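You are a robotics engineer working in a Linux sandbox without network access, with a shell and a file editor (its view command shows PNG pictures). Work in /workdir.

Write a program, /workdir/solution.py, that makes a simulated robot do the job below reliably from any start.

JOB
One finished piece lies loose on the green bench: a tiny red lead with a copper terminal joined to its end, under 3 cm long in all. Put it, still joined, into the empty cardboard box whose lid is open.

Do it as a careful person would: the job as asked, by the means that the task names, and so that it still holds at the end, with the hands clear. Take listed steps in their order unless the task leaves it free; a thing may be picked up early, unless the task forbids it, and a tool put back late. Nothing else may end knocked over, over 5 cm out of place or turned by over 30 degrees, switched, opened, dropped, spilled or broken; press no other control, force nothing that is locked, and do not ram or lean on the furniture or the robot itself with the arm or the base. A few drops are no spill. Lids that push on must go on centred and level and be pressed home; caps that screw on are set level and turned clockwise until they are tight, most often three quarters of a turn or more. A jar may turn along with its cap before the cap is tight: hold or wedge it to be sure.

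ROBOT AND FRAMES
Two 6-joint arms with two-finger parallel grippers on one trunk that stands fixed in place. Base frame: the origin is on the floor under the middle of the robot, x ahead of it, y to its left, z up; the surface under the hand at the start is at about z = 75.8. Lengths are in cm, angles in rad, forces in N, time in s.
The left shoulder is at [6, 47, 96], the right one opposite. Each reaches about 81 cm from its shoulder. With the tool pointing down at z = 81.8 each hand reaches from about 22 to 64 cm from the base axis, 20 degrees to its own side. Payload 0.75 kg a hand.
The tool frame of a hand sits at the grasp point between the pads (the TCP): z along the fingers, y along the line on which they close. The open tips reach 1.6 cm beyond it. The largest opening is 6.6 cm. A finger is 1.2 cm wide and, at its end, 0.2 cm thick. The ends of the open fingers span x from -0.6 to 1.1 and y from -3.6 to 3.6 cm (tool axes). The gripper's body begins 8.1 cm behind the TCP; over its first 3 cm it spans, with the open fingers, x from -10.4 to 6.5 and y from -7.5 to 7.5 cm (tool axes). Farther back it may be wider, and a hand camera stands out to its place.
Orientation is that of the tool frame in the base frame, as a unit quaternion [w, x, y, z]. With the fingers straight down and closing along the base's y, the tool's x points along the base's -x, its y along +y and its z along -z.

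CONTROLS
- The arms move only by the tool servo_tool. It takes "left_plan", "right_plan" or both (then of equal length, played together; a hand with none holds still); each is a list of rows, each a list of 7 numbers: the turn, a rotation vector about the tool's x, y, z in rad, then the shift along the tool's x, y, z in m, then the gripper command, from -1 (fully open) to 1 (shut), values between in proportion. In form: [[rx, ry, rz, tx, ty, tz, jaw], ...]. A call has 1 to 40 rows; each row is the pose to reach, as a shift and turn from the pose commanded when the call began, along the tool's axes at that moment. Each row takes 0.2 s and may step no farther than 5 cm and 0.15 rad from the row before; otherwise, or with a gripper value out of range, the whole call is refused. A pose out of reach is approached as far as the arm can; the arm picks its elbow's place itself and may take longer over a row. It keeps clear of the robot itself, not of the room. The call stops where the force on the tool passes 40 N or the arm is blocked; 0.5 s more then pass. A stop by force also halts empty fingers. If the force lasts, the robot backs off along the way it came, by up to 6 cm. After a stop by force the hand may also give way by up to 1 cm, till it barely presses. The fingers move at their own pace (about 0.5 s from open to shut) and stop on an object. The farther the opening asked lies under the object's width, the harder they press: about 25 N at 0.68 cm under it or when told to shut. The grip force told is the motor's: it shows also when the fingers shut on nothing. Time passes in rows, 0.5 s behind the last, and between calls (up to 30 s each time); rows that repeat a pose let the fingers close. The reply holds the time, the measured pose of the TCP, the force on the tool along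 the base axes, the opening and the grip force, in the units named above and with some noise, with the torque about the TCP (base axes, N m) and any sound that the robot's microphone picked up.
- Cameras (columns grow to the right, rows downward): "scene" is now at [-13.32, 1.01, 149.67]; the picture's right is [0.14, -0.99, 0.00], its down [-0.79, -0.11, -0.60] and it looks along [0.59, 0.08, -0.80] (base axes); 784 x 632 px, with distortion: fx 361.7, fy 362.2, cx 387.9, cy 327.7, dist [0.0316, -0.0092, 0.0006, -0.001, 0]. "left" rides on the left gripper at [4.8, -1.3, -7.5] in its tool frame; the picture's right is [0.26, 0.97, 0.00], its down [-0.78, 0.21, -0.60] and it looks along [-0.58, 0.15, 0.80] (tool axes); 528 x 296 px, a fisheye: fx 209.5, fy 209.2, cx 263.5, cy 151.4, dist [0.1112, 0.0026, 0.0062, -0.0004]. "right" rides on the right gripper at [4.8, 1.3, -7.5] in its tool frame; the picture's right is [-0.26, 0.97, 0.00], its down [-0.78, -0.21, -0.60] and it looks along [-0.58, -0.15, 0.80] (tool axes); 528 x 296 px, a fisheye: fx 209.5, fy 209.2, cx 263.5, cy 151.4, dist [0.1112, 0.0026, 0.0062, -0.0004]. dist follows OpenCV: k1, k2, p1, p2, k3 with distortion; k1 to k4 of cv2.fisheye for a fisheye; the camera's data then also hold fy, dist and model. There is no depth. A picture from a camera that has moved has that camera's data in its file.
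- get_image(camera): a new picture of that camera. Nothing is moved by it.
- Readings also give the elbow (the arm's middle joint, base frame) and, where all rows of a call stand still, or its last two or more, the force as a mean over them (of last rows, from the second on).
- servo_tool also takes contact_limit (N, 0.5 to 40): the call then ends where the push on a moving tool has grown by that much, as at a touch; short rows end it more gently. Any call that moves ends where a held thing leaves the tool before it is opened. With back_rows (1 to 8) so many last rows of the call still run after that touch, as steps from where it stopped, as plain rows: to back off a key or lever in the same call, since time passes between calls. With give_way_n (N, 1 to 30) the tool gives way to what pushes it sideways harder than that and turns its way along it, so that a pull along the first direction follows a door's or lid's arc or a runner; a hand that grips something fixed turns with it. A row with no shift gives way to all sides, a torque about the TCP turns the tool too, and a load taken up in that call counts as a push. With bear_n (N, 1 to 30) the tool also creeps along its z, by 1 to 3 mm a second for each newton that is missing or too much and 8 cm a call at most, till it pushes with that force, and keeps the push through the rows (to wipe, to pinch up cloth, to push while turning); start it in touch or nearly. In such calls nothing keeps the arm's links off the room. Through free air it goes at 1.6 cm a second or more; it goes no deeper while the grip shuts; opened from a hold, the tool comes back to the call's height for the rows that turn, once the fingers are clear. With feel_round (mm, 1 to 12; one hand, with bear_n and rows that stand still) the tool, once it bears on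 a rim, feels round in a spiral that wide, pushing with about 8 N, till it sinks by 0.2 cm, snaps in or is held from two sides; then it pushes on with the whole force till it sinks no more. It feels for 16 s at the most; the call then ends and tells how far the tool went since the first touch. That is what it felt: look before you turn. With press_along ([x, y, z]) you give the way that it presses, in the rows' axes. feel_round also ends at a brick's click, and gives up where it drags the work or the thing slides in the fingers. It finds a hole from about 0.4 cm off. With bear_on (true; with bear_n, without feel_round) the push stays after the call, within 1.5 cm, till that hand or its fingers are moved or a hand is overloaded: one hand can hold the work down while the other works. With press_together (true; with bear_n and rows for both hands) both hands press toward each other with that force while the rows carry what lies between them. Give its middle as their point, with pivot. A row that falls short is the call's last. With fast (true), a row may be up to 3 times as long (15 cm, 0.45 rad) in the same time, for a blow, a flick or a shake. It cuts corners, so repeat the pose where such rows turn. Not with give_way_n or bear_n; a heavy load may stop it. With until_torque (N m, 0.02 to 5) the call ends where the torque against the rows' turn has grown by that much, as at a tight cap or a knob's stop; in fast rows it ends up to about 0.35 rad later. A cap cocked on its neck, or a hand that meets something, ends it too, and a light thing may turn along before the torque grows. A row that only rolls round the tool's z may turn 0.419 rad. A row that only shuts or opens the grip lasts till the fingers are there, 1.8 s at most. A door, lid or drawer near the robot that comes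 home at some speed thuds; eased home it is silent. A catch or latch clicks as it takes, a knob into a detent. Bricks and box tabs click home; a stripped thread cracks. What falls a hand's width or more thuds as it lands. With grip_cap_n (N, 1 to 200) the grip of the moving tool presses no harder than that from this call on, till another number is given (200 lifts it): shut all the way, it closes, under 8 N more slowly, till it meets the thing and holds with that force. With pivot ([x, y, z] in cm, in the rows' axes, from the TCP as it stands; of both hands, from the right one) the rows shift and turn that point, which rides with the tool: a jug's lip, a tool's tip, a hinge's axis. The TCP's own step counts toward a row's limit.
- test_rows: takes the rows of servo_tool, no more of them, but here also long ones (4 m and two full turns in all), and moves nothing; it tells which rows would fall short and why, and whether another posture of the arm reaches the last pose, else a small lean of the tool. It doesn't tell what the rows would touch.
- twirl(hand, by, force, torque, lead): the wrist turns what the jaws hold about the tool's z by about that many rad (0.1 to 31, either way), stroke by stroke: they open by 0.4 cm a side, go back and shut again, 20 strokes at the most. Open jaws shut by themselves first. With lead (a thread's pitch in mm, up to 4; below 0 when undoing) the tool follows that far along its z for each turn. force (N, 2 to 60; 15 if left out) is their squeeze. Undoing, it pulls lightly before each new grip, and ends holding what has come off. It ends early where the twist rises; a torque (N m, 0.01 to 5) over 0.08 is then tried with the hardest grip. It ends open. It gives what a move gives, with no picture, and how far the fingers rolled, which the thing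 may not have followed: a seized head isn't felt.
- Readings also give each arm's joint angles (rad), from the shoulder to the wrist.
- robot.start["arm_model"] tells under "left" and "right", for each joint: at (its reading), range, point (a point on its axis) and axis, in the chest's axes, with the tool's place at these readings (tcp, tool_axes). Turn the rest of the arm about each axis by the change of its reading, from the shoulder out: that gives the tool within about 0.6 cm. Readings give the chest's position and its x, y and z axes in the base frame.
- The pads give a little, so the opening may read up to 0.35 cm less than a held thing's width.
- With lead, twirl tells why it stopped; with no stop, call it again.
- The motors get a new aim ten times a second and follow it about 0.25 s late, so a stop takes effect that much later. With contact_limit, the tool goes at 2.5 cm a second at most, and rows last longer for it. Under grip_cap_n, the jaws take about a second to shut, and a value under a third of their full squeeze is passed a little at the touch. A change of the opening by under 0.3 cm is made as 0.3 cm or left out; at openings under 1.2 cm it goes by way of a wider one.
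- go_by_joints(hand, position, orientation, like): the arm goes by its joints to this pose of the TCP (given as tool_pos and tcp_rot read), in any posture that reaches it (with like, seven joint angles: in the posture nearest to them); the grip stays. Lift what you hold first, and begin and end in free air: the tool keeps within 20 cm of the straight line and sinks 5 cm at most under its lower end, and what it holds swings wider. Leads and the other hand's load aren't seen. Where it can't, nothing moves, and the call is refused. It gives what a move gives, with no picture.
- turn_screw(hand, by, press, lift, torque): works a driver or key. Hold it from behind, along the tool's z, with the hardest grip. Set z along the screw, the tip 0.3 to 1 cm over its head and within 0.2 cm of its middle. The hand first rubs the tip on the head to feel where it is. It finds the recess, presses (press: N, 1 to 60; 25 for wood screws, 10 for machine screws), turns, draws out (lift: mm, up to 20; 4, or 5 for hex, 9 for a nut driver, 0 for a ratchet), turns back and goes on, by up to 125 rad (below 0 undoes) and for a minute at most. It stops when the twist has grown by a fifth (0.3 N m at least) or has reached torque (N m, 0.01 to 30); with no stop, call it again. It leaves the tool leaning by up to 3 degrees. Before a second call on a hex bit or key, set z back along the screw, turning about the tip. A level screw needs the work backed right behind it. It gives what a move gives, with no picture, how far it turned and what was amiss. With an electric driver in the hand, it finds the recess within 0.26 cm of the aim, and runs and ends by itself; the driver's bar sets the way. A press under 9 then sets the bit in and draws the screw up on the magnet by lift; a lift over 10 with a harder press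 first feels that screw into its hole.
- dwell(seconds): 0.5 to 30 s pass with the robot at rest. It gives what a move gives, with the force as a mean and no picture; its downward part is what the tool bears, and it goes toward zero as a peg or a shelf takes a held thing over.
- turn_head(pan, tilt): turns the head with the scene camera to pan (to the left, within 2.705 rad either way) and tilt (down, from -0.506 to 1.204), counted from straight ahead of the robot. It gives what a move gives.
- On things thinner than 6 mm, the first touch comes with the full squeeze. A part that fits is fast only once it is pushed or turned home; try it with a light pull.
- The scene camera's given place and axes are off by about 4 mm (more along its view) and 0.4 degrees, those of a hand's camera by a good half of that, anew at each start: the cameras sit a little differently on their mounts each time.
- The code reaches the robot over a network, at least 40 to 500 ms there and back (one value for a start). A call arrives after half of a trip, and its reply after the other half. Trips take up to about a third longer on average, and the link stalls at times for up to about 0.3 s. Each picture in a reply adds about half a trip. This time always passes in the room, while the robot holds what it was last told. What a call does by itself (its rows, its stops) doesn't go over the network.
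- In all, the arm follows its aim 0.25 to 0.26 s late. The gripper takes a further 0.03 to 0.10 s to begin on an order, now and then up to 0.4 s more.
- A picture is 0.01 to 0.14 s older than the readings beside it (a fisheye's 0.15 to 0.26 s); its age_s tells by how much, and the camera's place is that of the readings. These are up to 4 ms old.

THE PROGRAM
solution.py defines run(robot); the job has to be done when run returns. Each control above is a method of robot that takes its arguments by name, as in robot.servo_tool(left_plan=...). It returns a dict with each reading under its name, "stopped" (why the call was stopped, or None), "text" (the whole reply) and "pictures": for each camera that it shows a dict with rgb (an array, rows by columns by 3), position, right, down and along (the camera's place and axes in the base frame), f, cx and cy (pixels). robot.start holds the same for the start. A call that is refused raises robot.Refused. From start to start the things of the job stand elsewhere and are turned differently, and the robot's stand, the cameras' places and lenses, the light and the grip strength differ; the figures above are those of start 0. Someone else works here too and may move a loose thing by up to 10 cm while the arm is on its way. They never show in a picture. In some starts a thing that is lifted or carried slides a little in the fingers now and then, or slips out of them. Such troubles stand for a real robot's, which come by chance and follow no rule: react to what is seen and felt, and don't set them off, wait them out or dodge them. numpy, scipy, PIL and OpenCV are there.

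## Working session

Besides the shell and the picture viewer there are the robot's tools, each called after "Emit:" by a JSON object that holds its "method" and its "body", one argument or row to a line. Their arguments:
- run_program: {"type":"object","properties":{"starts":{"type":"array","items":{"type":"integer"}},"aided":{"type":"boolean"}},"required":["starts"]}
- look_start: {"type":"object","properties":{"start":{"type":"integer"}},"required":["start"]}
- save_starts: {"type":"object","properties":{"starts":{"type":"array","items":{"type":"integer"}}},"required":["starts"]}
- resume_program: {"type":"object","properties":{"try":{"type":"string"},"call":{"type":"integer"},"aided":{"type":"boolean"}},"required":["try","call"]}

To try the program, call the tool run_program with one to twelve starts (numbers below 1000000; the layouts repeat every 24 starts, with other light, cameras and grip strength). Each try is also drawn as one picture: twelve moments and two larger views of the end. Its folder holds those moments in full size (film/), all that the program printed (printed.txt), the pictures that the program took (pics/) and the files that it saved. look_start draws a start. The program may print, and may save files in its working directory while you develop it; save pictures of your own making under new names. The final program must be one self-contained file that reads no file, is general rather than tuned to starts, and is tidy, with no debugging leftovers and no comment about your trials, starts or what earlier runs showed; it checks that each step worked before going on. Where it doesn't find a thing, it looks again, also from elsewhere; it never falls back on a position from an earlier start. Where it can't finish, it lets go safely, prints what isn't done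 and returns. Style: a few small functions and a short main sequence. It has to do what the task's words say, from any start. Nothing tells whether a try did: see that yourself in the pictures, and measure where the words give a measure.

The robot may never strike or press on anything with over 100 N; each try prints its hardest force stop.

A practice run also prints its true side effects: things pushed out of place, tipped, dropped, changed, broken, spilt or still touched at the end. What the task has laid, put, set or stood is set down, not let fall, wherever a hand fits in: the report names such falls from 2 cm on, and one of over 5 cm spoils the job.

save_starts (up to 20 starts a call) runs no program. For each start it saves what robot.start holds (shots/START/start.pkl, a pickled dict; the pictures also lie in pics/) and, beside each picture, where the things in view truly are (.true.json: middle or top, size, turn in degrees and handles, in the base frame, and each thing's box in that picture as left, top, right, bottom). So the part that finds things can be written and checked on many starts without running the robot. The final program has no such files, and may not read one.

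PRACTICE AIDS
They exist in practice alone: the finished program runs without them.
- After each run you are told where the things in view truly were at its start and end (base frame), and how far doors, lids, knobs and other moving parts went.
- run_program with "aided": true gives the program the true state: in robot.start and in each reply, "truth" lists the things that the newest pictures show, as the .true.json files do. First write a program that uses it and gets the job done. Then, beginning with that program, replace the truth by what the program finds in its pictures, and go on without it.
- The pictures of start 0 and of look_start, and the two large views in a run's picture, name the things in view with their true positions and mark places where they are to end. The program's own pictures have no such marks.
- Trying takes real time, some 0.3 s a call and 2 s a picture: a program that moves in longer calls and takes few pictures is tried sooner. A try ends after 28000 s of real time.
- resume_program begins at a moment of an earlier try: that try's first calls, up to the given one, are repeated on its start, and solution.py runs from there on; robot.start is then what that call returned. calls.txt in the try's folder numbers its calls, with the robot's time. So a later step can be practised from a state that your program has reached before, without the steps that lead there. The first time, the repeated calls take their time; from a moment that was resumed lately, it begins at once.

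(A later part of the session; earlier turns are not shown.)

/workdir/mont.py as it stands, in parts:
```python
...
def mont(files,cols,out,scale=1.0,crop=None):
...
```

Emit:
{"method": "run_program", "body": {
  "starts": [0,1,12],
  "aided": true
}}

```text
start 0: the program ran to its end; ended at 120 s after 85 calls; force stops 0; side effects: none; picture: runs/005_start0/film.png
truly, at the start (base frame, cm): joined copper terminal middle [37.0, -5.0, 76.3], turned 0.0 degrees; packing box middle [42.7, 19.5, 79.2], turned -12.0 degrees; packing box lid middle [45.6, 33.5, 86.4], turned to 150.0 degrees (shut 0.0, open 150.0); joined red lead middle [38.1, -4.9, 76.2], turned 0.0 degrees; power bank middle [35.5, 37.0, 77.1], turned -98.0 degrees; used blue glove middle [46.7, 47.0, 81.3]; teal scrap pail middle [46.4, 47.4, 81.3], turned -90.0 degrees; earphone cord middle [46.1, 36.2, 76.1]; earphone middle [39.3, 46.2, 76.7], turned -85.0 degrees; tea bottle cap middle [53.3, 60.7, 93.3], turned -162.0 degrees; parts scale tare button middle [58.4, 5.5, 77.9], slid to -0.0 (shut 0.0, open 0.2)
truly, at the end (base frame, cm): joined copper terminal middle [37.0, -5.0, 76.3], turned 0.0 degrees; packing box middle [42.7, 19.5, 79.2], turned -12.0 degrees; joined red lead middle [38.1, -4.9, 76.2], turned 0.0 degrees; parts scale tare button middle [58.4, 5.5, 77.9], slid to -0.0 (shut 0.0, open 0.2); parts scoop middle [66.0, -15.0, 77.6], turned 0.0 degrees; parts scale middle [67.0, 11.0, 76.9], turned -90.0 degrees; packing box lid middle [45.6, 33.5, 86.4], turned to 150.0 degrees (shut 0.0, open 150.0); power bank middle [35.5, 37.0, 77.1], turned -98.0 degrees; earphone cord middle [46.1, 36.2, 76.1]
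truly, parts that move: packing box lid turns from 0 (shut) to 150 (open) degrees: 150 at the start, 150 to 150 on the way, 150 at the end; parts scale tare button slides from 0 (shut) to 2 (open) mm: -0 at the start, -0 to -0 on the way, -0 at the end
.4, 27.6, -4.0] gap 2.02 t 110.6
      truth [('box', [42.7, 19.5, 79.2], -12.0), ('lead', [38.1, -4.9, 76.2], '')]
#77 find_pieces(pic, [38.4  -3.97 76.2 ], 7, 0.04) -> [Piece(38.42,-4.01,yaw 178,red 0.36)] 
#77 align_to_piece(left, Piece(38.40,-3.97,yaw 179,red 0.20)) -> True err [ 1.  -2.7  0.7] [ 1.53  0.89 -2.44] sd [1.9 1.9 2.9] [0.35 0.33 0.35]
#77 plan_grasp(left, Piece(38.40,-3.97,yaw 179,red 0.20), Box(43.46,20.68,348.2)) -> [[38.4  -3.97 76.   -0.7  -2.7  -1.7 ], 0.14] 
#78 move(left, [38.28 -3.78 80.   -0.7  -3.2  -2.  ]) -> True off [-0.05 -0.14  0.03  0.    0.    0.  ] F [-11.4, 17.1, 1.3] gap 2.02 t 112.5
      truth [('terminal', [37.0, -5.0, 76.3], ''), ('box', [42.7, 19.5, 79.2], -12.0), ('lead', [38.1, -4.9, 76.2], '')]
#79 find_pieces(pic, [38.4  -3.97 76.2 ], 7, 0.04) -> [Piece(38.43,-4.05,yaw 179,red 0.40)] 
#79 align_to_piece(left, Piece(38.40,-3.97,yaw 179,red 0.20)) -> True err [ 0.8 -2.8  0.7] [ 1.49  0.97 -2.45] sd [1.7 1.7 2.9] [0.22 0.17 0.35]
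#80 move(left, [38.35 -3.9  77.5  -0.7  -3.2  -2.  ]) -> True off [ 0.11 -0.13  0.01  0.   -0.4  -0.3 ] F [-12.4, 19.3, 1.9] gap 2.02 t 114.2
#81 find_pieces(pic, [38.4  -3.97 76.2 ], 7, 0.04) -> [Piece(38.35,-3.97,yaw 178,red 0.43)] 
#81 align_to_piece(left, Piece(38.40,-3.97,yaw 179,red 0.20)) -> True err [ 0.8 -2.6  0.7] [ 1.53  0.97 -2.44] sd [1.6 1.6 2.9] [0.19 0.1  0.35]
#82 move(left, [38.36 -3.91 77.2  -0.7  -3.2  -2.  ]) -> True off [ 0.05  0.07 -0.15 -0.1   0.2   0.2 ] F [-18.7, 30.0, 0.9] gap 2.02 t 115.8
      STOP stopped in row 4 (left hand): the force on the tool changed by as much as was asked; the commanded pose now lies on the row's line, as far along as th
#83 move(left, [38.44 -4.04 74.5  -0.7  -3.2  -2.  ]) -> False off [-0.04  0.21  1.72  0.    0.5   0.4 ] F [12.4, -19.3, -1.7] gap 2.02 t 117.3
#83 lower(left, [38.4  -3.97 76.   -0.7  -2.7  -1.7 ], 74.50, 0.70) -> None 
#83 touch_bench(left, [38.4  -3.97 76.   -0.7  -2.7  -1.7 ]) -> True err [ 0.7 -2.6  0.7] [ 1.59  0.98 -2.58] sd [1.7 1.7 2.9] [0.19 0.18 0.1 ]
#84 find_pieces(pic, [38.4  -3.97 76.2 ], 7, 0.04) -> [Piece(38.29,-3.97,yaw 178,red 0.41)] 
#84 align_to_piece(left, Piece(38.40,-3.97,yaw 179,red 0.20)) -> True err [ 0.7 -2.3  0.8] [ 1.68  0.98 -2.58] sd [1.6 1.6 2.8] [0.09 0.08 0.1 ]
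#85 move(left, [38.55 -3.82 75.83 -0.6  -2.7  -1.3 ]) -> True off [-0.14  0.28 -0.19  0.    0.6   0.3 ] F [0.7, -1.0, -2.3] gap 0.0 t 119.5
#85 pick(left, Piece(38.40,-3.97,yaw 179,red 0.20), Box(43.46,20.68,348.2)) -> False

start 1: the program ran to its end; ended at 85 s after 75 calls; force stops 0; side effects: none; picture: runs/005_start1/film.png
truly, at the start (base frame, cm): packing box middle [37.4, 8.5, 79.2], turned -6.0 degrees; packing box lid middle [39.0, 22.7, 86.4], turned to 150.0 degrees (shut 0.0, open 150.0); power bank middle [30.5, 32.0, 77.1], turned -98.0 degrees; earphone cord middle [41.1, 31.2, 76.1]; parts scale tare button middle [53.4, 0.5, 77.9], slid to -0.0 (shut 0.0, open 0.2); used blue glove middle [41.7, 42.0, 81.3]; teal scrap pail middle [41.4, 42.4, 81.3], turned -90.0 degrees; earphone middle [34.3, 41.2, 76.7], turned -85.0 degrees; parts scale middle [62.0, 6.0, 76.9], turned -90.0 degrees
truly, at the end (base frame, cm): packing box middle [37.4, 8.5, 79.2], turned -6.0 degrees; used blue glove middle [41.7, 42.0, 81.3]; packing box lid middle [39.0, 22.7, 86.4], turned to 150.0 degrees (shut 0.0, open 150.0); tea bottle cap middle [48.3, 55.7, 93.3], turned -162.0 degrees; power bank middle [30.5, 32.0, 77.1], turned -98.0 degrees; teal scrap pail middle [41.4, 42.4, 81.3], turned -90.0 degrees; earphone middle [34.3, 41.2, 76.7], turned -85.0 degrees; phone middle [35.6, 54.8, 76.4], turned -102.0 degrees; tea bottle middle [48.3, 55.7, 85.0], turned -162.0 degrees; earphone cord middle [41.1, 31.2, 76.1]; earphone jack middle [51.6, 25.0, 76.3], turned -90.0 degrees
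truly, parts that move: packing box lid turns from 0 (shut) to 150 (open) degrees: 150 at the start, 150 to 150 on the way, 150 at the end; parts scale tare button slides from 0 (shut) to 2 (open) mm: -0 at the start, -0 to -0 on the way, -0 at the end
   7.9  -6.6 ], 0.81] 
#62 move(right, [37.49  6.16 80.5  -6.2   7.9  -6.6 ]) -> True off [ 0.21  0.33  0.54  0.1   0.5  -0.6 ] F [4.0, 6.0, 5.2] gap 0.26 t 70.9
#63 move(right, [37.49  6.16 80.5  -6.2   7.9  -6.6 ]) -> True off [-0.04 -0.03 -0.44  0.2  -0.1   0.1 ] F [5.5, 13.0, 3.8] gap 0.26 t 71.8
      STOP stopped in row 3 (right hand): the force on the tool changed by as much as was asked; the commanded pose now lies on the row's line, as far along as t
#64 move(right, [37.93  6.7  76.66 -6.2   7.9  -6.6 ]) -> False off [-0.49 -0.59  2.77  0.3  -0.4   0.1 ] F [9.1, 16.8, -1.5] gap 0.26 t 73.0
      STOP stopped in row 3 (right hand): the force on the tool changed by as much as was asked; the commanded pose now lies on the row's line, as far along as t
#65 move(right, [37.93  6.7  76.66 -6.2   7.9  -6.6 ]) -> False off [-0.38 -0.41  2.88  0.2   0.1  -0.2 ] F [4.9, 8.8, 1.3] gap 0.26 t 74.2
      STOP stopped in row 2 (right hand): the force on the tool changed by as much as was asked; the commanded pose now lies on the row's line, as far along as t
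#66 move(right, [37.93  6.7  76.66 -6.2   7.9  -6.6 ]) -> False off [-0.37 -0.38  2.97  0.2   0.2  -0.3 ] F [-5.3, -11.9, -0.6] gap 0.26 t 75.3
      STOP stopped in row 2 (right hand): the force on the tool changed by as much as was asked; the commanded pose now lies on the row's line, as far along as t
#67 move(right, [37.93  6.7  76.66 -6.2   7.9  -6.6 ]) -> False off [-0.34 -0.34  3.12  0.2   0.2  -0.3 ] F [1.2, -1.7, -0.1] gap 0.26 t 76.3
#67 lower(right, [37.93  6.7  76.66 -6.2   7.9  -6.6 ], 76.66, 0.40) -> None 
      truth [('terminal', [37.2, 6.6, 79.8], ''), ('box', [37.4, 8.5, 79.2], -6.0), ('lead', [38.3, 6.6, 79.8], '')]
#69 move(right, [37.59  6.36 79.79 -6.    8.1  -6.9 ]) -> True off [-0.08  0.01 -0.01 -0.1   0.    0.2 ] F [4.3, 10.0, 1.2] gap 1.26 t 78.2
      truth [('terminal', [37.2, 6.3, 76.6], ''), ('box', [37.4, 8.5, 79.2], -6.0), ('lead', [38.2, 6.3, 76.6], '')]
#71 move(right, [37.37  6.2  81.   -6.1   8.1  -6.6 ]) -> True off [-0.12 -0.28 -1.67  0.2  -1.    0.8 ] F [11.2, 20.0, -4.7] gap 1.26 t 79.6
#73 move(right, [35.84  4.19 93.   -6.    7.2  -5.9 ]) -> True off [ 0.01 -0.32 -0.28 -0.4  -0.6   0.  ] F [-2.7, -3.6, -9.7] gap 1.26 t 81.9
      truth [('box', [37.4, 8.5, 79.2], -6.0)]
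#74 put_in_box(right, Box(37.39,8.48,354.5)) -> True 
#75 move(right, [ 23.   -40.89 106.     0.     0.     0.  ]) -> True off [ 0.2  -0.04  0.49  0.2   2.6  -1.5 ] F [7.8, 3.5, 5.4] gap 1.96 t 85.2

start 12: the program ran to its end; ended at 43 s after 35 calls; force stops 0; side effects: none; picture: runs/005_start12/film.png
truly, at the start (base frame, cm): packing box middle [32.3, -4.8, 79.2], turned 102.0 degrees; packing box lid middle [18.3, -7.7, 86.4], turned to 150.0 degrees (shut 0.0, open 150.0); parts scale tare button middle [53.4, -4.5, 77.9], slid to -0.0 (shut 0.0, open 0.2); power bank middle [30.5, 27.0, 77.1], turned -98.0 degrees; earphone cord middle [41.1, 26.2, 76.1]; earphone jack middle [51.6, 20.0, 76.3], turned -90.0 degrees; parts scale middle [62.0, 1.0, 76.9], turned -90.0 degrees; parts scoop middle [61.0, -25.0, 77.6], turned 0.0 degrees
truly, at the end (base frame, cm): packing box middle [32.3, -4.8, 79.2], turned 102.0 degrees; tea bottle cap middle [48.3, 50.7, 93.3], turned -162.0 degrees; used blue glove middle [41.7, 37.0, 81.3]; teal scrap pail middle [41.4, 37.4, 81.3], turned -90.0 degrees; earphone middle [34.3, 36.2, 76.7], turned -85.0 degrees; power bank middle [30.5, 27.0, 77.1], turned -98.0 degrees; phone middle [35.6, 49.8, 76.4], turned -102.0 degrees; tea bottle middle [48.3, 50.7, 85.0], turned -162.0 degrees; earphone cord middle [41.1, 26.2, 76.1]; packing box lid middle [18.3, -7.7, 86.4], turned to 150.0 degrees (shut 0.0, open 150.0); nipper handle middle [32.9, 68.3, 76.5], turned to -0.0 degrees (shut 0.0, open 13.0)
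truly, parts that move: packing box lid turns from 0 (shut) to 150 (open) degrees: 150 at the start, 150 to 150 on the way, 150 at the end; parts scale tare button slides from 0 (shut) to 2 (open) mm: -0 at the start, -0 to -0 on the way, -0 at the end; nipper handle turns from 0 (shut) to 13 (open) degrees: -0 at the start, -0 to -0 on the way, -0 at the end
release(right, Box(31.78,-5.02,101.7)) -> [[ 32.01  -4.99  76.53 101.8   -0.1    0.  ], 0.25] 
#22 move(right, [ 32.01  -4.97  87.5  101.8   -0.1    0.  ]) -> True off [ 0.04  0.07  0.43  0.    0.1  -0.6 ] F [2.6, 2.0, 5.5] gap 0.23 t 28.1
      truth [('terminal', [32.9, -5.4, 88.1], ''), ('box', [32.3, -4.8, 79.2], 102.0), ('lead', [32.6, -4.4, 88.1], '')]
#23 align_to_box(right, Box(31.78,-5.02,101.7)) -> True err [-0.3  4.1 -2.1] [-0.31 -1.21  0.15] sd [1.  1.7 0.6] [0.3  0.21 0.26]
#24 move(right, [ 32.01  -4.98  84.   101.8   -0.1    0.  ]) -> True off [ 0.09  0.08  0.04  0.2  -0.2   0.3 ] F [1.9, 3.0, 5.5] gap 0.23 t 29.4
      truth [('terminal', [32.7, -5.4, 84.2], ''), ('box', [32.3, -4.8, 79.2], 102.0), ('lead', [32.4, -4.3, 84.2], '')]
#25 align_to_box(right, Box(31.78,-5.02,101.7)) -> True err [-0.4  4.2 -2.5] [-0.27 -1.16  0.26] sd [0.9 1.7 0.4] [0.24 0.06 0.17]
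#25 plan_release(right, Box(31.78,-5.02,101.7)) -> [[ 32.01  -4.99  76.53 101.8   -0.1    0.  ], 0.24] 
#26 move(right, [ 32.01  -4.98  80.5  101.8   -0.1    0.  ]) -> True off [-0.15  0.1   0.05 -0.3   0.2   0.2 ] F [2.3, 3.5, 5.4] gap 0.23 t 31.0
      STOP stopped in row 9 (right hand): the force on the tool changed by as much as was asked; the commanded pose now lies on the row's line, as far along as t
#27 move(right, [ 32.01  -4.99  76.53 101.8   -0.1    0.  ]) -> False off [-0.14 -0.01  0.06  0.1   0.2   0.  ] F [-7.2, -11.4, -0.7] gap 0.23 t 33.9
#27 lower(right, [ 32.01  -4.99  76.53 101.8   -0.1    0.  ], 76.53, 0.40) -> None 
      truth [('terminal', [32.5, -5.5, 76.7], ''), ('box', [32.3, -4.8, 79.2], 102.0), ('lead', [32.3, -4.5, 76.6], '')]
#29 move(right, [ 31.87  -5.    76.59 102.     0.1    0.1 ]) -> True off [ 0.04  0.14  0.01  0.2   0.3  -0.1 ] F [0.2, 1.7, 0.5] gap 1.33 t 35.8
      truth [('terminal', [32.6, -5.5, 76.7], ''), ('box', [32.3, -4.8, 79.2], 102.0), ('lead', [32.3, -4.4, 76.6], '')]
#31 move(right, [ 31.92  -4.89  81.   102.1    0.4    0.  ]) -> True off [-0.33 -0.59 -1.57 -0.1  -1.5   0.8 ] F [-1.2, -1.0, -8.6] gap 1.33 t 37.8
#33 move(right, [ 31.79  -5.2   93.   102.    -1.2    0.9 ]) -> True off [-0.04  0.19  0.01  0.1  -0.1  -0.2 ] F [-0.2, -0.5, -7.9] gap 1.33 t 40.1
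      truth [('box', [32.3, -4.8, 79.2], 102.0), ('lead', [32.3, -4.4, 76.6], '')]
#34 put_in_box(right, Box(31.78,-5.02,101.7)) -> True 
#35 move(right, [ 23.   -40.89 106.     0.     0.     0.  ]) -> True off [ 0.1  -0.38  0.36  0.5   2.4  -0.7 ] F [7.3, 4.7, 4.3] gap 2.03 t 43.4
```

```bash
cd /workdir && cut -c1-230 runs/005_start0/printed.txt | head -64
```

```text
#2 move(left, [ 23.    40.89 106.     0.     0.     0.  ]) -> True off [ 0.21 -0.08 -0.15  0.2   0.   -0.3 ] F [8.6, -5.2, 6.2] gap 2.05 t 3.1
#3 move(right, [ 23.   -40.89 106.     0.     0.     0.  ]) -> True off [ 0.4   0.15 -0.07  0.1   0.3   0.  ] F [8.9, 4.3, 4.8] gap 2.02 t 5.8
      truth [('terminal', [37.0, -5.0, 76.3], ''), ('box', [42.7, 19.5, 79.2], -12.0)]
#4 find_box(, None) -> Box(43.45,20.66,348.1) 
#5 find_pieces(pic, Box(43.45,20.66,348.1), 45, 0.10) -> [Piece(38.38,-3.98,yaw 180,red 0.20)] 
#5 plan_grasp(left, Piece(38.38,-3.98,yaw 180,red 0.20), Box(43.45,20.66,348.1)) -> [[38.38 -3.98 76.   -0.   -2.   -1.4 ], 0.10] 
#5 plan_release(left, Box(43.45,20.66,348.1)) -> [[ 43.57  21.49  76.5  -12.1    0.3    0.4 ], 0.28] 
#5 plan_grasp(right, Piece(38.38,-3.98,yaw 180,red 0.20), Box(43.45,20.66,348.1)) -> [[38.38 -3.98 76.    0.    0.   -0.  ], 0.00] 
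#5 plan_release(right, Box(43.45,20.66,348.1)) -> [[ 40.2   15.66  76.51  81.7   32.8  -10.2 ], 32.38] 
#5 plan_grasp(left, Piece(38.38,-3.98,yaw 180,red 0.20), Box(43.45,20.66,348.1)) -> [[38.38 -3.98 76.   -0.   -2.   -1.4 ], 0.10] 
#6 move(left, [37.95 -3.39 93.   -0.   -6.8  -4.5 ]) -> True off [-0.32  0.2   0.   -0.1   0.6   0.2 ] F [-4.1, 7.6, 1.1] gap 2.05 t 12.2
      truth [('box', [42.7, 19.5, 79.2], -12.0), ('lead', [38.1, -4.9, 76.2], '')]
#7 find_pieces(pic, [38.38 -3.98 76.2 ], 7, 0.04) -> [Piece(36.59,-5.13,yaw 177,red 0.38)] 
#7 align_to_piece(left, Piece(38.38,-3.98,yaw 180,red 0.20)) -> True err [ 2.  -3.1  0.2] [0.83 0.54 0.04] sd [2.  2.  2.9] [0.59 0.59 0.4 ]
#7 plan_grasp(left, Piece(38.38,-3.98,yaw 180,red 0.20), Box(43.45,20.66,348.1)) -> [[38.38 -3.98 76.   -0.2  -2.1  -1.3 ], 0.10] 
#8 move(left, [38.18 -3.64 85.   -0.2  -3.1  -1.9 ]) -> True off [-0.09 -0.32  0.1  -0.1  -0.2  -0.2 ] F [-18.5, 27.7, -2.5] gap 2.05 t 14.6
      truth [('terminal', [37.0, -5.0, 76.3], ''), ('box', [42.7, 19.5, 79.2], -12.0), ('lead', [38.1, -4.9, 76.2], '')]
#9 find_pieces(pic, [38.38 -3.98 76.2 ], 7, 0.04) -> [Piece(38.67,-4.19,yaw 177,red 0.41)] 
#9 align_to_piece(left, Piece(38.38,-3.98,yaw 180,red 0.20)) -> True err [ 1.6 -3.6  0.5] [0.51 0.79 0.01] sd [2.  2.  2.8] [0.37 0.35 0.39]
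#9 plan_grasp(left, Piece(38.38,-3.98,yaw 180,red 0.20), Box(43.45,20.66,348.1)) -> [[38.38 -3.98 76.   -0.4  -3.4  -2.3 ], 0.19] 
#10 move(left, [38.22 -3.74 80.   -0.4  -3.4  -2.3 ]) -> True off [-0.2  -0.07  0.1  -0.2  -0.    0.1 ] F [-8.0, 11.1, 3.2] gap 2.05 t 16.6
#11 find_pieces(pic, [38.38 -3.98 76.2 ], 7, 0.04) -> [Piece(38.50,-3.96,yaw 178,red 0.48), Piece(31.49,1.53,yaw 89,red 0.19)] 
#11 align_to_piece(left, Piece(38.38,-3.98,yaw 180,red 0.20)) -> True err [ 1.7 -4.   0.5] [ 0.39  0.78 -0.02] sd [1.8 1.8 2.8] [0.25 0.18 0.39]
#12 move(left, [38.32 -3.89 77.5  -0.4  -3.4  -2.3 ]) -> True off [-0.14  0.18 -0.21  0.1   0.4  -0.1 ] F [-17.2, 25.2, 4.5] gap 2.05 t 18.2
#13 find_pieces(pic, [38.38 -3.98 76.2 ], 7, 0.04) -> [Piece(38.49,-3.97,yaw 179,red 0.44), Piece(31.47,1.71,yaw 89,red 0.17)] 
#13 align_to_piece(left, Piece(38.38,-3.98,yaw 180,red 0.20)) -> True err [ 1.7 -4.3  0.4] [ 0.3   0.77 -0.05] sd [1.6 1.7 2.8] [0.22 0.1  0.38]
#14 move(left, [38.33 -3.9  77.2  -0.4  -3.9  -2.6 ]) -> True off [ 0.08 -0.07  0.07  0.   -0.    0.1 ] F [-10.9, 17.9, 3.7] gap 2.05 t 19.9
      STOP stopped in row 2 (left hand): the force on the tool changed by as much as was asked; the commanded pose now lies on the row's line, as far along as th
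#15 move(left, [38.44 -4.07 74.5  -0.4  -3.9  -2.6 ]) -> False off [-0.05  0.19  2.32  0.2   0.3   0.3 ] F [10.4, -15.0, -1.9] gap 2.05 t 21.1
      STOP stopped in row 3 (left hand): the force on the tool changed by as much as was asked; the commanded pose now lies on the row's line, as far along as th
#16 move(left, [38.44 -4.07 74.5  -0.4  -3.9  -2.6 ]) -> False off [0.09 0.18 2.23 0.2  0.1  0.2 ] F [11.1, -18.4, 0.5] gap 2.05 t 22.5
      STOP stopped in row 3 (left hand): the force on the tool changed by as much as was asked; the commanded pose now lies on the row's line, as far along as th
#17 move(left, [38.44 -4.07 74.5  -0.4  -3.9  -2.6 ]) -> False off [ 0.16  0.12  2.22  0.1  -0.1   0.1 ] F [-1.5, 1.0, 0.0] gap 2.05 t 23.9
      STOP stopped in row 1 (left hand): the force on the tool changed by as much as was asked; the commanded pose now lies on the row's line, as far along as th
#18 move(left, [38.44 -4.07 74.5  -0.4  -3.9  -2.6 ]) -> False off [ 0.14  0.13  2.42  0.   -0.    0.1 ] F [-16.6, 24.2, 1.2] gap 2.05 t 25.0
#18 lower(left, [38.38 -3.98 76.   -0.4  -3.4  -2.3 ], 74.50, 0.70) -> None 
#18 touch_bench(left, [38.38 -3.98 76.   -0.4  -3.4  -2.3 ]) -> True err [ 1.6 -3.8  0.5] [ 0.64  0.81 -0.82] sd [1.8 1.8 2.8] [0.3  0.29 0.1 ]
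#19 find_pieces(pic, [38.38 -3.98 76.2 ], 7, 0.04) -> [Piece(38.37,-3.94,yaw 178,red 0.45), Piece(31.72,1.98,yaw 94,red 0.11)] 
#19 align_to_piece(left, Piece(38.38,-3.98,yaw 180,red 0.20)) -> True err [ 1.6 -3.8  0.5] [ 0.65  0.78 -0.82] sd [1.8 1.8 2.8] [0.1  0.08 0.1 ]
#20 move(left, [38.83 -3.73 79.   -0.2  -4.   -2.  ]) -> True off [-0.19  0.31 -1.81  0.    1.    0.8 ] F [19.2, -30.4, -5.4] gap 2.05 t 26.6
#21 move(left, [38.33 -3.9  77.2  -0.4  -3.4  -2.3 ]) -> True off [0.14 0.3  0.06 0.2  0.2  0.6 ] F [22.7, -31.8, -4.8] gap 2.05 t 27.8
#22 move(left, [38.33 -3.9  77.2  -0.4  -3.4  -2.3 ]) -> True off [-0.01  0.04  0.02 -0.1  -0.   -0.1 ] F [15.3, -20.7, -5.1] gap 2.05 t 29.0
      STOP stopped in row 3 (left hand): the force on the tool changed by as much as was asked; the commanded pose now lies on the row's line, as far along as th
#23 move(left, [38.44 -4.07 74.5  -0.4  -3.4  -2.3 ]) -> False off [ 0.05 -0.01  2.84 -0.1  -0.5  -0.5 ] F [2.3, -3.3, -1.5] gap 2.05 t 30.5
      STOP stopped in row 2 (left hand): the force on the tool changed by as much as was asked; the commanded pose now lies on the row's line, as far along as th
#24 move(left, [38.44 -4.07 74.5  -0.4  -3.4  -2.3 ]) -> False off [-0.02  0.08  2.58 -0.1  -0.3  -0.4 ] F [13.3, -20.9, 0.1] gap 2.05 t 31.7
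      STOP stopped in row 2 (left hand): the force on the tool changed by as much as was asked; the commanded pose now lies on the row's line, as far along as th
#25 move(left, [38.44 -4.07 74.5  -0.4  -3.4  -2.3 ]) -> False off [-0.07  0.08  2.68  0.   -0.3  -0.2 ] F [6.5, -9.8, 1.3] gap 2.05 t 32.9
      STOP stopped in row 2 (left hand): the force on the tool changed by as much as was asked; the commanded pose now lies on the row's line, as far along as th
#26 move(left, [38.44 -4.07 74.5  -0.4  -3.4  -2.3 ]) -> False off [-0.16  0.14  2.4   0.   -0.1  -0.1 ] F [-5.0, 7.5, -1.3] gap 2.05 t 34.0
#26 lower(left, [38.38 -3.98 76.   -0.4  -3.4  -2.3 ], 74.50, 0.70) -> None 
#26 touch_bench(left, [38.38 -3.98 76.   -0.4  -3.4  -2.3 ]) -> True err [ 1.6 -3.7  0.5] [ 0.72  0.79 -1.46] sd [2.  2.  2.8] [0.34 0.34 0.09]
#27 find_pieces(pic, [38.38 -3.98 76.2 ], 7, 0.04) -> [Piece(38.07,-4.04,yaw 178,red 0.44)] 
#27 align_to_piece(left, Piece(38.38,-3.98,yaw 180,red 0.20)) -> True err [ 1.6 -3.7  0.5] [ 1.    0.84 -1.45] sd [2.  2.  2.8] [0.1  0.08 0.09]
#28 move(left, [38.63 -3.86 76.02 -0.3  -3.6  -2.2 ]) -> True off [-0.01  0.02  0.26 -0.    0.   -0.1 ] F [7.4, -11.5, 0.3] gap 0.0 t 36.2
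#28 pick(left, Piece(38.38,-3.98,yaw 180,red 0.20), Box(43.45,20.66,348.1)) -> False 
#29 move(left, [37.94 -2.79 93.   -0.3  -7.9  -5.2 ]) -> True off [-0.   0.3 -1.5 -0.   1.3  1.1] F [-2.8, 3.9, -7.3] gap 0.0 t 39.0
#30 move(left, [ 23.    40.89 106.     0.     0.     0.  ]) -> True off [ 0.   -0.15  0.22 -0.2  -2.7  -1.1 ] F [8.9, -3.8, 5.1] gap 2.02 t 42.4
#31 move(right, [ 23.   -40.89 106.     0.     0.     0.  ]) -> True off [ 0.14 -0.13 -0.17 -0.1   0.3   0.5 ] F [8.9, 2.6, 3.4] gap 2.02 t 43.4
      truth [('terminal', [37.0, -5.0, 76.3], ''), ('box', [42.7, 19.5, 79.2], -12.0)]
#32 find_box(, Box(43.45,20.66,348.1)) -> Box(43.46,20.67,348.1) 
#33 find_pieces(pic, Box(43.46,20.67,348.1), 45, 0.10) -> [Piece(38.38,-3.97,yaw 179,red 0.20)] 
#33 plan_grasp(left, Piece(38.38,-3.97,yaw 179,red 0.20), Box(43.46,20.67,348.1)) -> [[38.38 -3.97 76.   -0.3  -3.2  -1.9 ], 0.17] 
#33 plan_release(left, Box(43.46,20.67,348.1)) -> [[ 43.75  20.86  76.5  -11.8   -0.9   -1.7 ], 0.28] 
```

```bash
cd /workdir && cut -c1-230 runs/005_start1/printed.txt | grep -v "truth" | head -90
```

```text
#2 move(left, [ 23.    40.89 106.     0.     0.     0.  ]) -> True off [ 0.04 -0.2   0.04 -0.1  -0.3  -0.1 ] F [7.3, -4.1, 4.8] gap 1.96 t 3.4
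#3 move(right, [ 23.   -40.89 106.     0.     0.     0.  ]) -> True off [0.35 0.24 0.02 0.1  0.7  0.  ] F [9.4, 3.7, 5.8] gap 1.98 t 5.5
#4 find_box(, None) -> Box(37.40,8.50,354.5) 
#5 find_pieces(pic, Box(37.40,8.50,354.5), 45, 0.10) -> [Piece(32.90,-10.02,yaw -179,red 0.09)] 
#5 plan_grasp(left, Piece(32.90,-10.02,yaw -179,red 0.09), Box(37.40,8.50,354.5)) -> [[ 32.9  -10.02  76.     0.4   -8.1   -5.1 ], 0.62] 
#5 plan_release(left, Box(37.40,8.50,354.5)) -> [[37.37  8.3  76.85 -5.6   0.1   0.1 ], 0.65] 
#5 plan_grasp(right, Piece(32.90,-10.02,yaw -179,red 0.09), Box(37.40,8.50,354.5)) -> [[ 32.9  -10.02  76.     0.6    0.     0.  ], 0.00] 
#5 plan_release(right, Box(37.40,8.50,354.5)) -> [[37.58  6.56 76.61 -5.5   6.1  -3.9 ], 0.67] 
#5 plan_grasp(right, Piece(32.90,-10.02,yaw -179,red 0.09), Box(37.40,8.50,354.5)) -> [[ 32.9  -10.02  76.     0.6    0.     0.  ], 0.00] 
#6 move(right, [ 32.9  -10.02  93.     0.6    0.     0.  ]) -> True off [-0.39 -0.53 -0.15 -0.   -0.1   0.2 ] F [-9.6, -16.1, -4.1] gap 1.98 t 10.2
#7 find_pieces(pic, [ 32.9  -10.02  76.2 ], 7, 0.04) -> [Piece(33.84,-10.85,yaw -177,red 0.28)] 
#7 align_to_piece(right, Piece(32.90,-10.02,yaw -179,red 0.09)) -> True err [1.4 1.6 0.1] [-0.43  0.39 -0.02] sd [2.  2.  2.9] [0.59 0.58 0.4 ]
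#7 plan_grasp(right, Piece(32.90,-10.02,yaw -179,red 0.09), Box(37.40,8.50,354.5)) -> [[ 32.9  -10.02  76.     0.6    0.    -0.  ], 0.00] 
#8 move(right, [ 32.9  -10.02  85.     0.6    0.    -0.  ]) -> True off [ 0.3   0.17  0.51  0.    0.2  -0.2 ] F [3.5, 2.6, 6.0] gap 1.98 t 11.8
#9 find_pieces(pic, [ 32.9  -10.02  76.2 ], 7, 0.04) -> [Piece(32.72,-9.89,yaw -177,red 0.37), Piece(26.13,-15.85,yaw 93,red 0.18)] 
#9 align_to_piece(right, Piece(32.90,-10.02,yaw -179,red 0.09)) -> True err [1.6 1.9 0.2] [-0.22  0.25 -0.01] sd [2.  2.  2.8] [0.36 0.37 0.4 ]
#9 plan_grasp(right, Piece(32.90,-10.02,yaw -179,red 0.09), Box(37.40,8.50,354.5)) -> [[ 32.9  -10.02  76.     1.4    0.     0.  ], 0.00] 
#10 move(right, [ 32.9  -10.02  80.     1.4    0.     0.  ]) -> True off [ 0.11 -0.02  0.02 -0.1   0.   -0.1 ] F [4.1, 3.5, 5.8] gap 1.98 t 13.3
#11 find_pieces(pic, [ 32.9  -10.02  76.2 ], 7, 0.04) -> [Piece(32.78,-9.83,yaw -176,red 0.43), Piece(26.17,-15.85,yaw 93,red 0.16)] 
#11 align_to_piece(right, Piece(32.90,-10.02,yaw -179,red 0.09)) -> True err [2.2 2.3 0.1] [-0.1   0.05  0.02] sd [1.8 1.8 2.8] [0.21 0.18 0.39]
#12 move(right, [ 32.9  -10.02  77.5    1.4    0.     0.  ]) -> True off [-0.09  0.05 -0.11  0.1  -0.1  -0.1 ] F [3.3, 4.3, 5.1] gap 1.98 t 14.6
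#13 find_pieces(pic, [ 32.9  -10.02  76.2 ], 7, 0.04) -> [Piece(32.90,-9.84,yaw -176,red 0.47)] 
#13 align_to_piece(right, Piece(32.90,-10.02,yaw -179,red 0.09)) -> True err [ 2.8  2.3 -0.1] [-0.11 -0.11  0.04] sd [1.7 1.7 2.8] [0.2  0.1  0.38]
#14 move(right, [ 32.9  -10.02  77.2    1.4    0.     0.  ]) -> True off [-0.25 -0.3  -0.34 -0.1  -0.1   0.3 ] F [-9.8, -14.2, 2.5] gap 1.98 t 15.8
#15 move(right, [ 32.9  -10.02  77.2    1.4    0.     0.  ]) -> True off [-0.01  0.02  0.01 -0.1  -0.3   0.3 ] F [-9.9, -14.8, 1.6] gap 1.98 t 16.8
      STOP stopped in row 4 (right hand): the force on the tool changed by as much as was asked; the commanded pose now lies on the row's line, as far along as t
#16 move(right, [ 32.9  -10.01  74.5    1.4    0.     0.  ]) -> False off [ 0.06  0.03  1.85  0.1  -0.5   0.1 ] F [-2.1, -4.9, -1.4] gap 1.98 t 18.3
#16 lower(right, [ 32.9  -10.02  76.     1.4    0.     0.  ], 74.50, 0.70) -> None 
#16 touch_bench(right, [ 32.9  -10.02  76.     1.4    0.     0.  ]) -> True err [ 2.9  2.5 -0.1] [ 0.03 -0.14 -0.28] sd [1.7 1.7 2.8] [0.2  0.19 0.1 ]
#17 find_pieces(pic, [ 32.9  -10.02  76.2 ], 7, 0.04) -> [Piece(32.89,-10.14,yaw -176,red 0.34), Piece(26.42,-15.60,yaw 95,red 0.10)] 
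#17 align_to_piece(right, Piece(32.90,-10.02,yaw -179,red 0.09)) -> True err [ 2.6  2.5 -0.2] [ 0.04 -0.03 -0.28] sd [1.7 1.7 2.8] [0.09 0.08 0.1 ]
#18 move(right, [33.11 -9.91 75.83  1.4  -0.7   0.4 ]) -> True off [-0.04  0.02  0.21 -0.    0.   -0.1 ] F [1.4, 1.4, 0.3] gap 0.0 t 20.0
#18 pick(right, Piece(32.90,-10.02,yaw -179,red 0.09), Box(37.40,8.50,354.5)) -> False 
#19 move(left, [ 23.    40.89 106.     0.     0.     0.  ]) -> True off [-0.12  0.09 -0.02  0.1  -0.5   0.1 ] F [2.6, -2.2, 2.8] gap 1.96 t 20.8
#20 move(right, [33.15 -9.69 93.    1.4  -0.7   0.3 ]) -> True off [-0.14 -0.27 -1.31 -0.1  -1.4   0.7 ] F [-1.2, -4.0, -9.0] gap 0.0 t 23.4
#21 move(right, [ 23.   -40.89 106.     0.     0.     0.  ]) -> True off [ 0.23  0.08  0.34  0.1   1.9  -1.1 ] F [6.3, 2.9, 4.3] gap 2.0 t 25.8
#22 find_box(, Box(37.40,8.50,354.5)) -> Box(37.42,8.49,354.5) 
#23 find_pieces(pic, Box(37.42,8.49,354.5), 45, 0.10) -> [Piece(32.87,-10.01,yaw -178,red 0.09)] 
#23 plan_grasp(left, Piece(32.87,-10.01,yaw -178,red 0.09), Box(37.42,8.49,354.5)) -> [[ 32.87 -10.01  76.     1.    -8.    -5.2 ], 0.62] 
#23 plan_release(left, Box(37.42,8.49,354.5)) -> [[37.9  10.19 76.75 -5.5  -0.3  -2.5 ], 0.65] 
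#23 plan_grasp(right, Piece(32.87,-10.01,yaw -178,red 0.09), Box(37.42,8.49,354.5)) -> [[ 32.87 -10.01  76.     1.8   -0.    -0.  ], 0.00] 
#23 plan_release(right, Box(37.42,8.49,354.5)) -> [[37.74  6.78 76.62 -5.2   7.5  -5.2 ], 0.73] 
#23 plan_grasp(right, Piece(32.87,-10.01,yaw -178,red 0.09), Box(37.42,8.49,354.5)) -> [[ 32.87 -10.01  76.     1.8   -0.    -0.  ], 0.00] 
#24 move(right, [ 32.87 -10.01  93.     1.8   -0.    -0.  ]) -> True off [-0.17 -0.57  0.01 -0.1  -0.2   0.2 ] F [-9.6, -16.3, -3.8] gap 2.0 t 30.7
#25 find_pieces(pic, [ 32.87 -10.01  76.2 ], 7, 0.04) -> [Piece(33.19,-10.08,yaw -177,red 0.31)] 
#25 align_to_piece(right, Piece(32.87,-10.01,yaw -178,red 0.09)) -> True err [ 2.7  3.1 -0.2] [-0.09 -0.   -0.29] sd [1.7 1.7 2.8] [0.5  0.5  0.33]
#25 plan_grasp(right, Piece(32.87,-10.01,yaw -178,red 0.09), Box(37.42,8.49,354.5)) -> [[ 32.87 -10.01  76.     1.8   -0.     0.  ], 0.00] 
#26 move(right, [ 32.88 -10.01  85.     1.8   -0.     0.  ]) -> True off [ 0.17  0.42  0.53 -0.2   0.4  -0.1 ] F [3.8, 2.7, 6.3] gap 2.0 t 32.4
#27 find_pieces(pic, [ 32.87 -10.01  76.2 ], 7, 0.04) -> [Piece(32.81,-9.97,yaw -177,red 0.35)] 
#27 align_to_piece(right, Piece(32.87,-10.01,yaw -178,red 0.09)) -> True err [ 2.8  3.1 -0.1] [-0.03 -0.04 -0.28] sd [1.8 1.8 2.8] [0.34 0.34 0.34]
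#27 plan_grasp(right, Piece(32.87,-10.01,yaw -178,red 0.09), Box(37.42,8.49,354.5)) -> [[ 32.87 -10.01  76.     1.5   -0.     0.  ], 0.00] 
#28 move(right, [ 32.88 -10.01  80.     1.5   -0.     0.  ]) -> True off [-0.01  0.04 -0.03  0.3   0.1  -0.1 ] F [3.1, 3.6, 5.1] gap 2.0 t 34.0
#29 find_pieces(pic, [ 32.87 -10.01  76.2 ], 7, 0.04) -> [Piece(32.84,-9.98,yaw -177,red 0.44), Piece(26.23,-15.63,yaw 91,red 0.14)] 
#29 align_to_piece(right, Piece(32.87,-10.01,yaw -178,red 0.09)) -> True err [ 2.8  3.2 -0.2] [ 0.   -0.07 -0.28] sd [1.7 1.7 2.8] [0.2  0.17 0.34]
#30 move(right, [ 32.87 -10.01  77.5    1.5   -0.     0.  ]) -> True off [-0.03 -0.08 -0.12  0.3   0.2  -0.  ] F [4.0, 2.8, 5.2] gap 2.0 t 35.2
#31 find_pieces(pic, [ 32.87 -10.01  76.2 ], 7, 0.04) -> [Piece(32.86,-9.98,yaw -176,red 0.48), Piece(26.29,-15.53,yaw 93,red 0.13)] 
#31 align_to_piece(right, Piece(32.87,-10.01,yaw -178,red 0.09)) -> True err [ 2.9  3.3 -0.2] [ 0.01 -0.11 -0.27] sd [1.6 1.6 2.8] [0.18 0.1  0.33]
#32 move(right, [ 32.87 -10.01  77.2    1.5   -0.     0.  ]) -> True off [-0.19 -0.33 -0.32 -0.1  -0.5   0.5 ] F [-9.1, -13.9, 2.5] gap 2.0 t 36.5
#33 move(right, [ 32.87 -10.01  77.2    1.5   -0.     0.  ]) -> True off [-0.04 -0.07 -0.15 -0.2  -0.3   0.1 ] F [-8.5, -13.4, 0.0] gap 2.0 t 37.5
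      STOP stopped in row 5 (right hand): the force on the tool changed by as much as was asked; the commanded pose now lies on the row's line, as far along as t
#34 move(right, [ 32.87 -10.01  74.5    1.5   -0.     0.  ]) -> False off [-0.01  0.03  1.58 -0.3  -0.2   0.1 ] F [-1.0, -1.4, -4.4] gap 2.0 t 39.0
#34 lower(right, [ 32.87 -10.01  76.     1.5   -0.     0.  ], 74.50, 0.70) -> None 
#34 touch_bench(right, [ 32.87 -10.01  76.     1.5   -0.     0.  ]) -> True err [ 3.   3.3 -0.2] [ 0.04 -0.11 -0.34] sd [1.7 1.7 2.8] [0.19 0.19 0.1 ]
#35 find_pieces(pic, [ 32.87 -10.01  76.2 ], 7, 0.04) -> [Piece(32.85,-10.02,yaw -177,red 0.35), Piece(26.38,-15.33,yaw 95,red 0.11)] 
#35 align_to_piece(right, Piece(32.87,-10.01,yaw -178,red 0.09)) -> True err [ 3.   3.4 -0.2] [ 0.05 -0.11 -0.34] sd [1.6 1.6 2.8] [0.09 0.08 0.1 ]
#36 move(right, [32.91 -9.99 75.81  1.2  -0.2   0.2 ]) -> True off [-0.01  0.    0.21  0.1  -0.2  -0.2 ] F [1.3, 1.9, -1.7] gap 0.0 t 40.8
#36 pick(right, Piece(32.87,-10.01,yaw -178,red 0.09), Box(37.42,8.49,354.5)) -> False 
#37 move(left, [ 23.    40.89 106.     0.     0.     0.  ]) -> True off [-0.15  0.1  -0.09  0.1   0.1   0.1 ] F [-5.9, 3.3, -7.5] gap 1.96 t 41.7
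#38 move(right, [32.9  -9.85 93.    1.3  -0.4  -0.  ]) -> True off [-0.18 -0.3  -1.22  0.2  -1.3   0.8 ] F [-1.8, -2.5, -9.0] gap 0.0 t 44.3
#39 move(right, [ 23.   -40.89 106.     0.     0.     0.  ]) -> True off [ 0.23 -0.01  0.2   0.2   2.4  -0.9 ] F [7.8, 3.9, 6.1] gap 2.0 t 46.7
#40 find_box(, Box(37.42,8.49,354.5)) -> Box(37.38,8.48,354.5) 
#41 find_pieces(pic, Box(37.38,8.48,354.5), 45, 0.10) -> [Piece(32.87,-10.01,yaw -178,red 0.09)] 
#41 plan_grasp(left, Piece(32.87,-10.01,yaw -178,red 0.09), Box(37.38,8.48,354.5)) -> [[ 32.87 -10.01  76.     1.    -8.    -5.2 ], 0.62] 
#41 plan_release(left, Box(37.38,8.48,354.5)) -> [[37.37  8.28 76.85 -5.3   0.2  -0.1 ], 0.65] 
#41 plan_grasp(right, Piece(32.87,-10.01,yaw -178,red 0.09), Box(37.38,8.48,354.5)) -> [[ 32.87 -10.01  76.     1.4    0.    -0.  ], 0.00] 
#41 plan_release(right, Box(37.38,8.48,354.5)) -> [[37.77  6.88 76.62 -5.7   8.   -5.5 ], 0.74] 
#41 plan_grasp(right, Piece(32.87,-10.01,yaw -178,red 0.09), Box(37.38,8.48,354.5)) -> [[ 32.87 -10.01  76.     1.4    0.    -0.  ], 0.00] 
#42 move(right, [ 32.87 -10.02  93.     1.4    0.    -0.  ]) -> True off [-0.17 -0.54 -0.14 -0.2  -0.5   0.1 ] F [-9.3, -15.0, -3.9] gap 2.0 t 51.7
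#43 find_pieces(pic, [ 32.87 -10.01  76.2 ], 7, 0.04) -> [Piece(32.93,-10.08,yaw -178,red 0.29)] 
#43 align_to_piece(right, Piece(32.87,-10.01,yaw -178,red 0.09)) -> True err [ 3.1  3.5 -0.2] [ 0.03 -0.08 -0.34] sd [1.7 1.7 2.9] [0.5  0.49 0.33]
#43 plan_grasp(right, Piece(32.87,-10.01,yaw -178,red 0.09), Box(37.38,8.48,354.5)) -> [[ 32.87 -10.01  76.     1.8   -0.    -0.  ], 0.00] 
#44 move(right, [ 32.87 -10.01  85.     1.8   -0.    -0.  ]) -> True off [ 0.24  0.14  0.66 -0.1   0.3  -0.4 ] F [2.4, 2.8, 4.8] gap 2.0 t 53.5
#45 find_pieces(pic, [ 32.87 -10.01  76.2 ], 7, 0.04) -> [Piece(32.87,-10.00,yaw -177,red 0.35), Piece(26.20,-15.71,yaw 90,red 0.15)] 
#45 align_to_piece(right, Piece(32.87,-10.01,yaw -178,red 0.09)) -> True err [ 3.1  3.5 -0.2] [ 0.04 -0.09 -0.34] sd [1.8 1.8 2.8] [0.34 0.34 0.34]
#45 plan_grasp(right, Piece(32.87,-10.01,yaw -178,red 0.09), Box(37.38,8.48,354.5)) -> [[ 32.87 -10.01  76.     1.5   -0.     0.  ], 0.00] 
#46 move(right, [ 32.88 -10.01  80.     1.5   -0.     0.  ]) -> True off [ 0.05  0.14  0.03  0.1   0.1  -0.1 ] F [4.2, 4.0, 5.2] gap 2.0 t 55.0
#47 find_pieces(pic, [ 32.87 -10.01  76.2 ], 7, 0.04) -> [Piece(32.88,-9.97,yaw -177,red 0.41)] 
#47 align_to_piece(right, Piece(32.87,-10.01,yaw -178,red 0.09)) -> True err [ 3.2  3.4 -0.2] [ 0.03 -0.14 -0.34] sd [1.7 1.7 2.8] [0.2  0.17 0.34]
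#48 move(right, [ 32.87 -10.01  77.5    1.5   -0.     0.  ]) -> True off [-0.03  0.02 -0.06  0.    0.2  -0.  ] F [3.7, 4.5, 6.2] gap 2.0 t 56.2
#49 find_pieces(pic, [ 32.87 -10.01  76.2 ], 7, 0.04) -> [Piece(32.86,-10.01,yaw -176,red 0.48)] 
```

```bash
cd /workdir && ls runs/005_start1/pics/*.png runs/005_start12/pics/*.png | tr '\n' ' '; python -c "
import glob,mont
f=sorted(glob.glob('runs/005_start1/pics/0[0-9][0-9]_right.png'))[-6:]+sorted(glob.glob('runs/005_start12/pics/0[0-9][0-9]_right.png'))[-6:]
mont.mont(f,3,'v/a.png')"
```

```text
runs/005_start1/pics/000_left.png runs/005_start1/pics/000_right.png runs/005_start1/pics/000_scene.png runs/005_start1/pics/005_scene.png runs/005_start1/pics/006_scene.png runs/005_start1/pics/008_right.png runs/005_start1/pics/011_right.png runs/005_start1/pics/013_right.png runs/005_start1/pics/015_right.png runs/005_start1/pics/020_right.png runs/005_start1/pics/026_scene.png runs/005_start1/pics/027_scene.png runs/005_start1/pics/029_right.png runs/005_start1/pics/032_right.png runs/005_start1/pics/034_right.png runs/005_start1/pics/036_right.png runs/005_start1/pics/041_right.png runs/005_start1/pics/047_scene.png runs/005_start1/pics/048_scene.png runs/005_start1/pics/050_right.png runs/005_start1/pics/053_right.png runs/005_start1/pics/055_right.png runs/005_start1/pics/057_right.png runs/005_start1/pics/061_right.png runs/005_start1/pics/064_scene.png runs/005_start1/pics/066_right.png runs/005_start1/pics/068_right.png runs/005_start1/pics/071_right.png runs/005_start1/pics/079_right.png runs/005_start1/pics/081_right.png runs/005_start1/pics/083_right.png runs/005_start1/pics/086_right.png runs/005_start12/pics/000_left.png runs/005_start12/pics/000_right.png runs/005_start12/pics/000_scene.png runs/005_start12/pics/005_scene.png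 runs/005_start12/pics/006_scene.png runs/005_start12/pics/008_right.png runs/005_start12/pics/011_right.png runs/005_start12/pics/013_right.png runs/005_start12/pics/015_right.png runs/005_start12/pics/019_right.png runs/005_start12/pics/022_scene.png runs/005_start12/pics/024_right.png runs/005_start12/pics/027_right.png runs/005_start12/pics/029_right.png runs/005_start12/pics/033_right.png runs/005_start12/pics/035_right.png runs/005_start12/pics/037_right.png runs/005_start12/pics/040_right.png 
```

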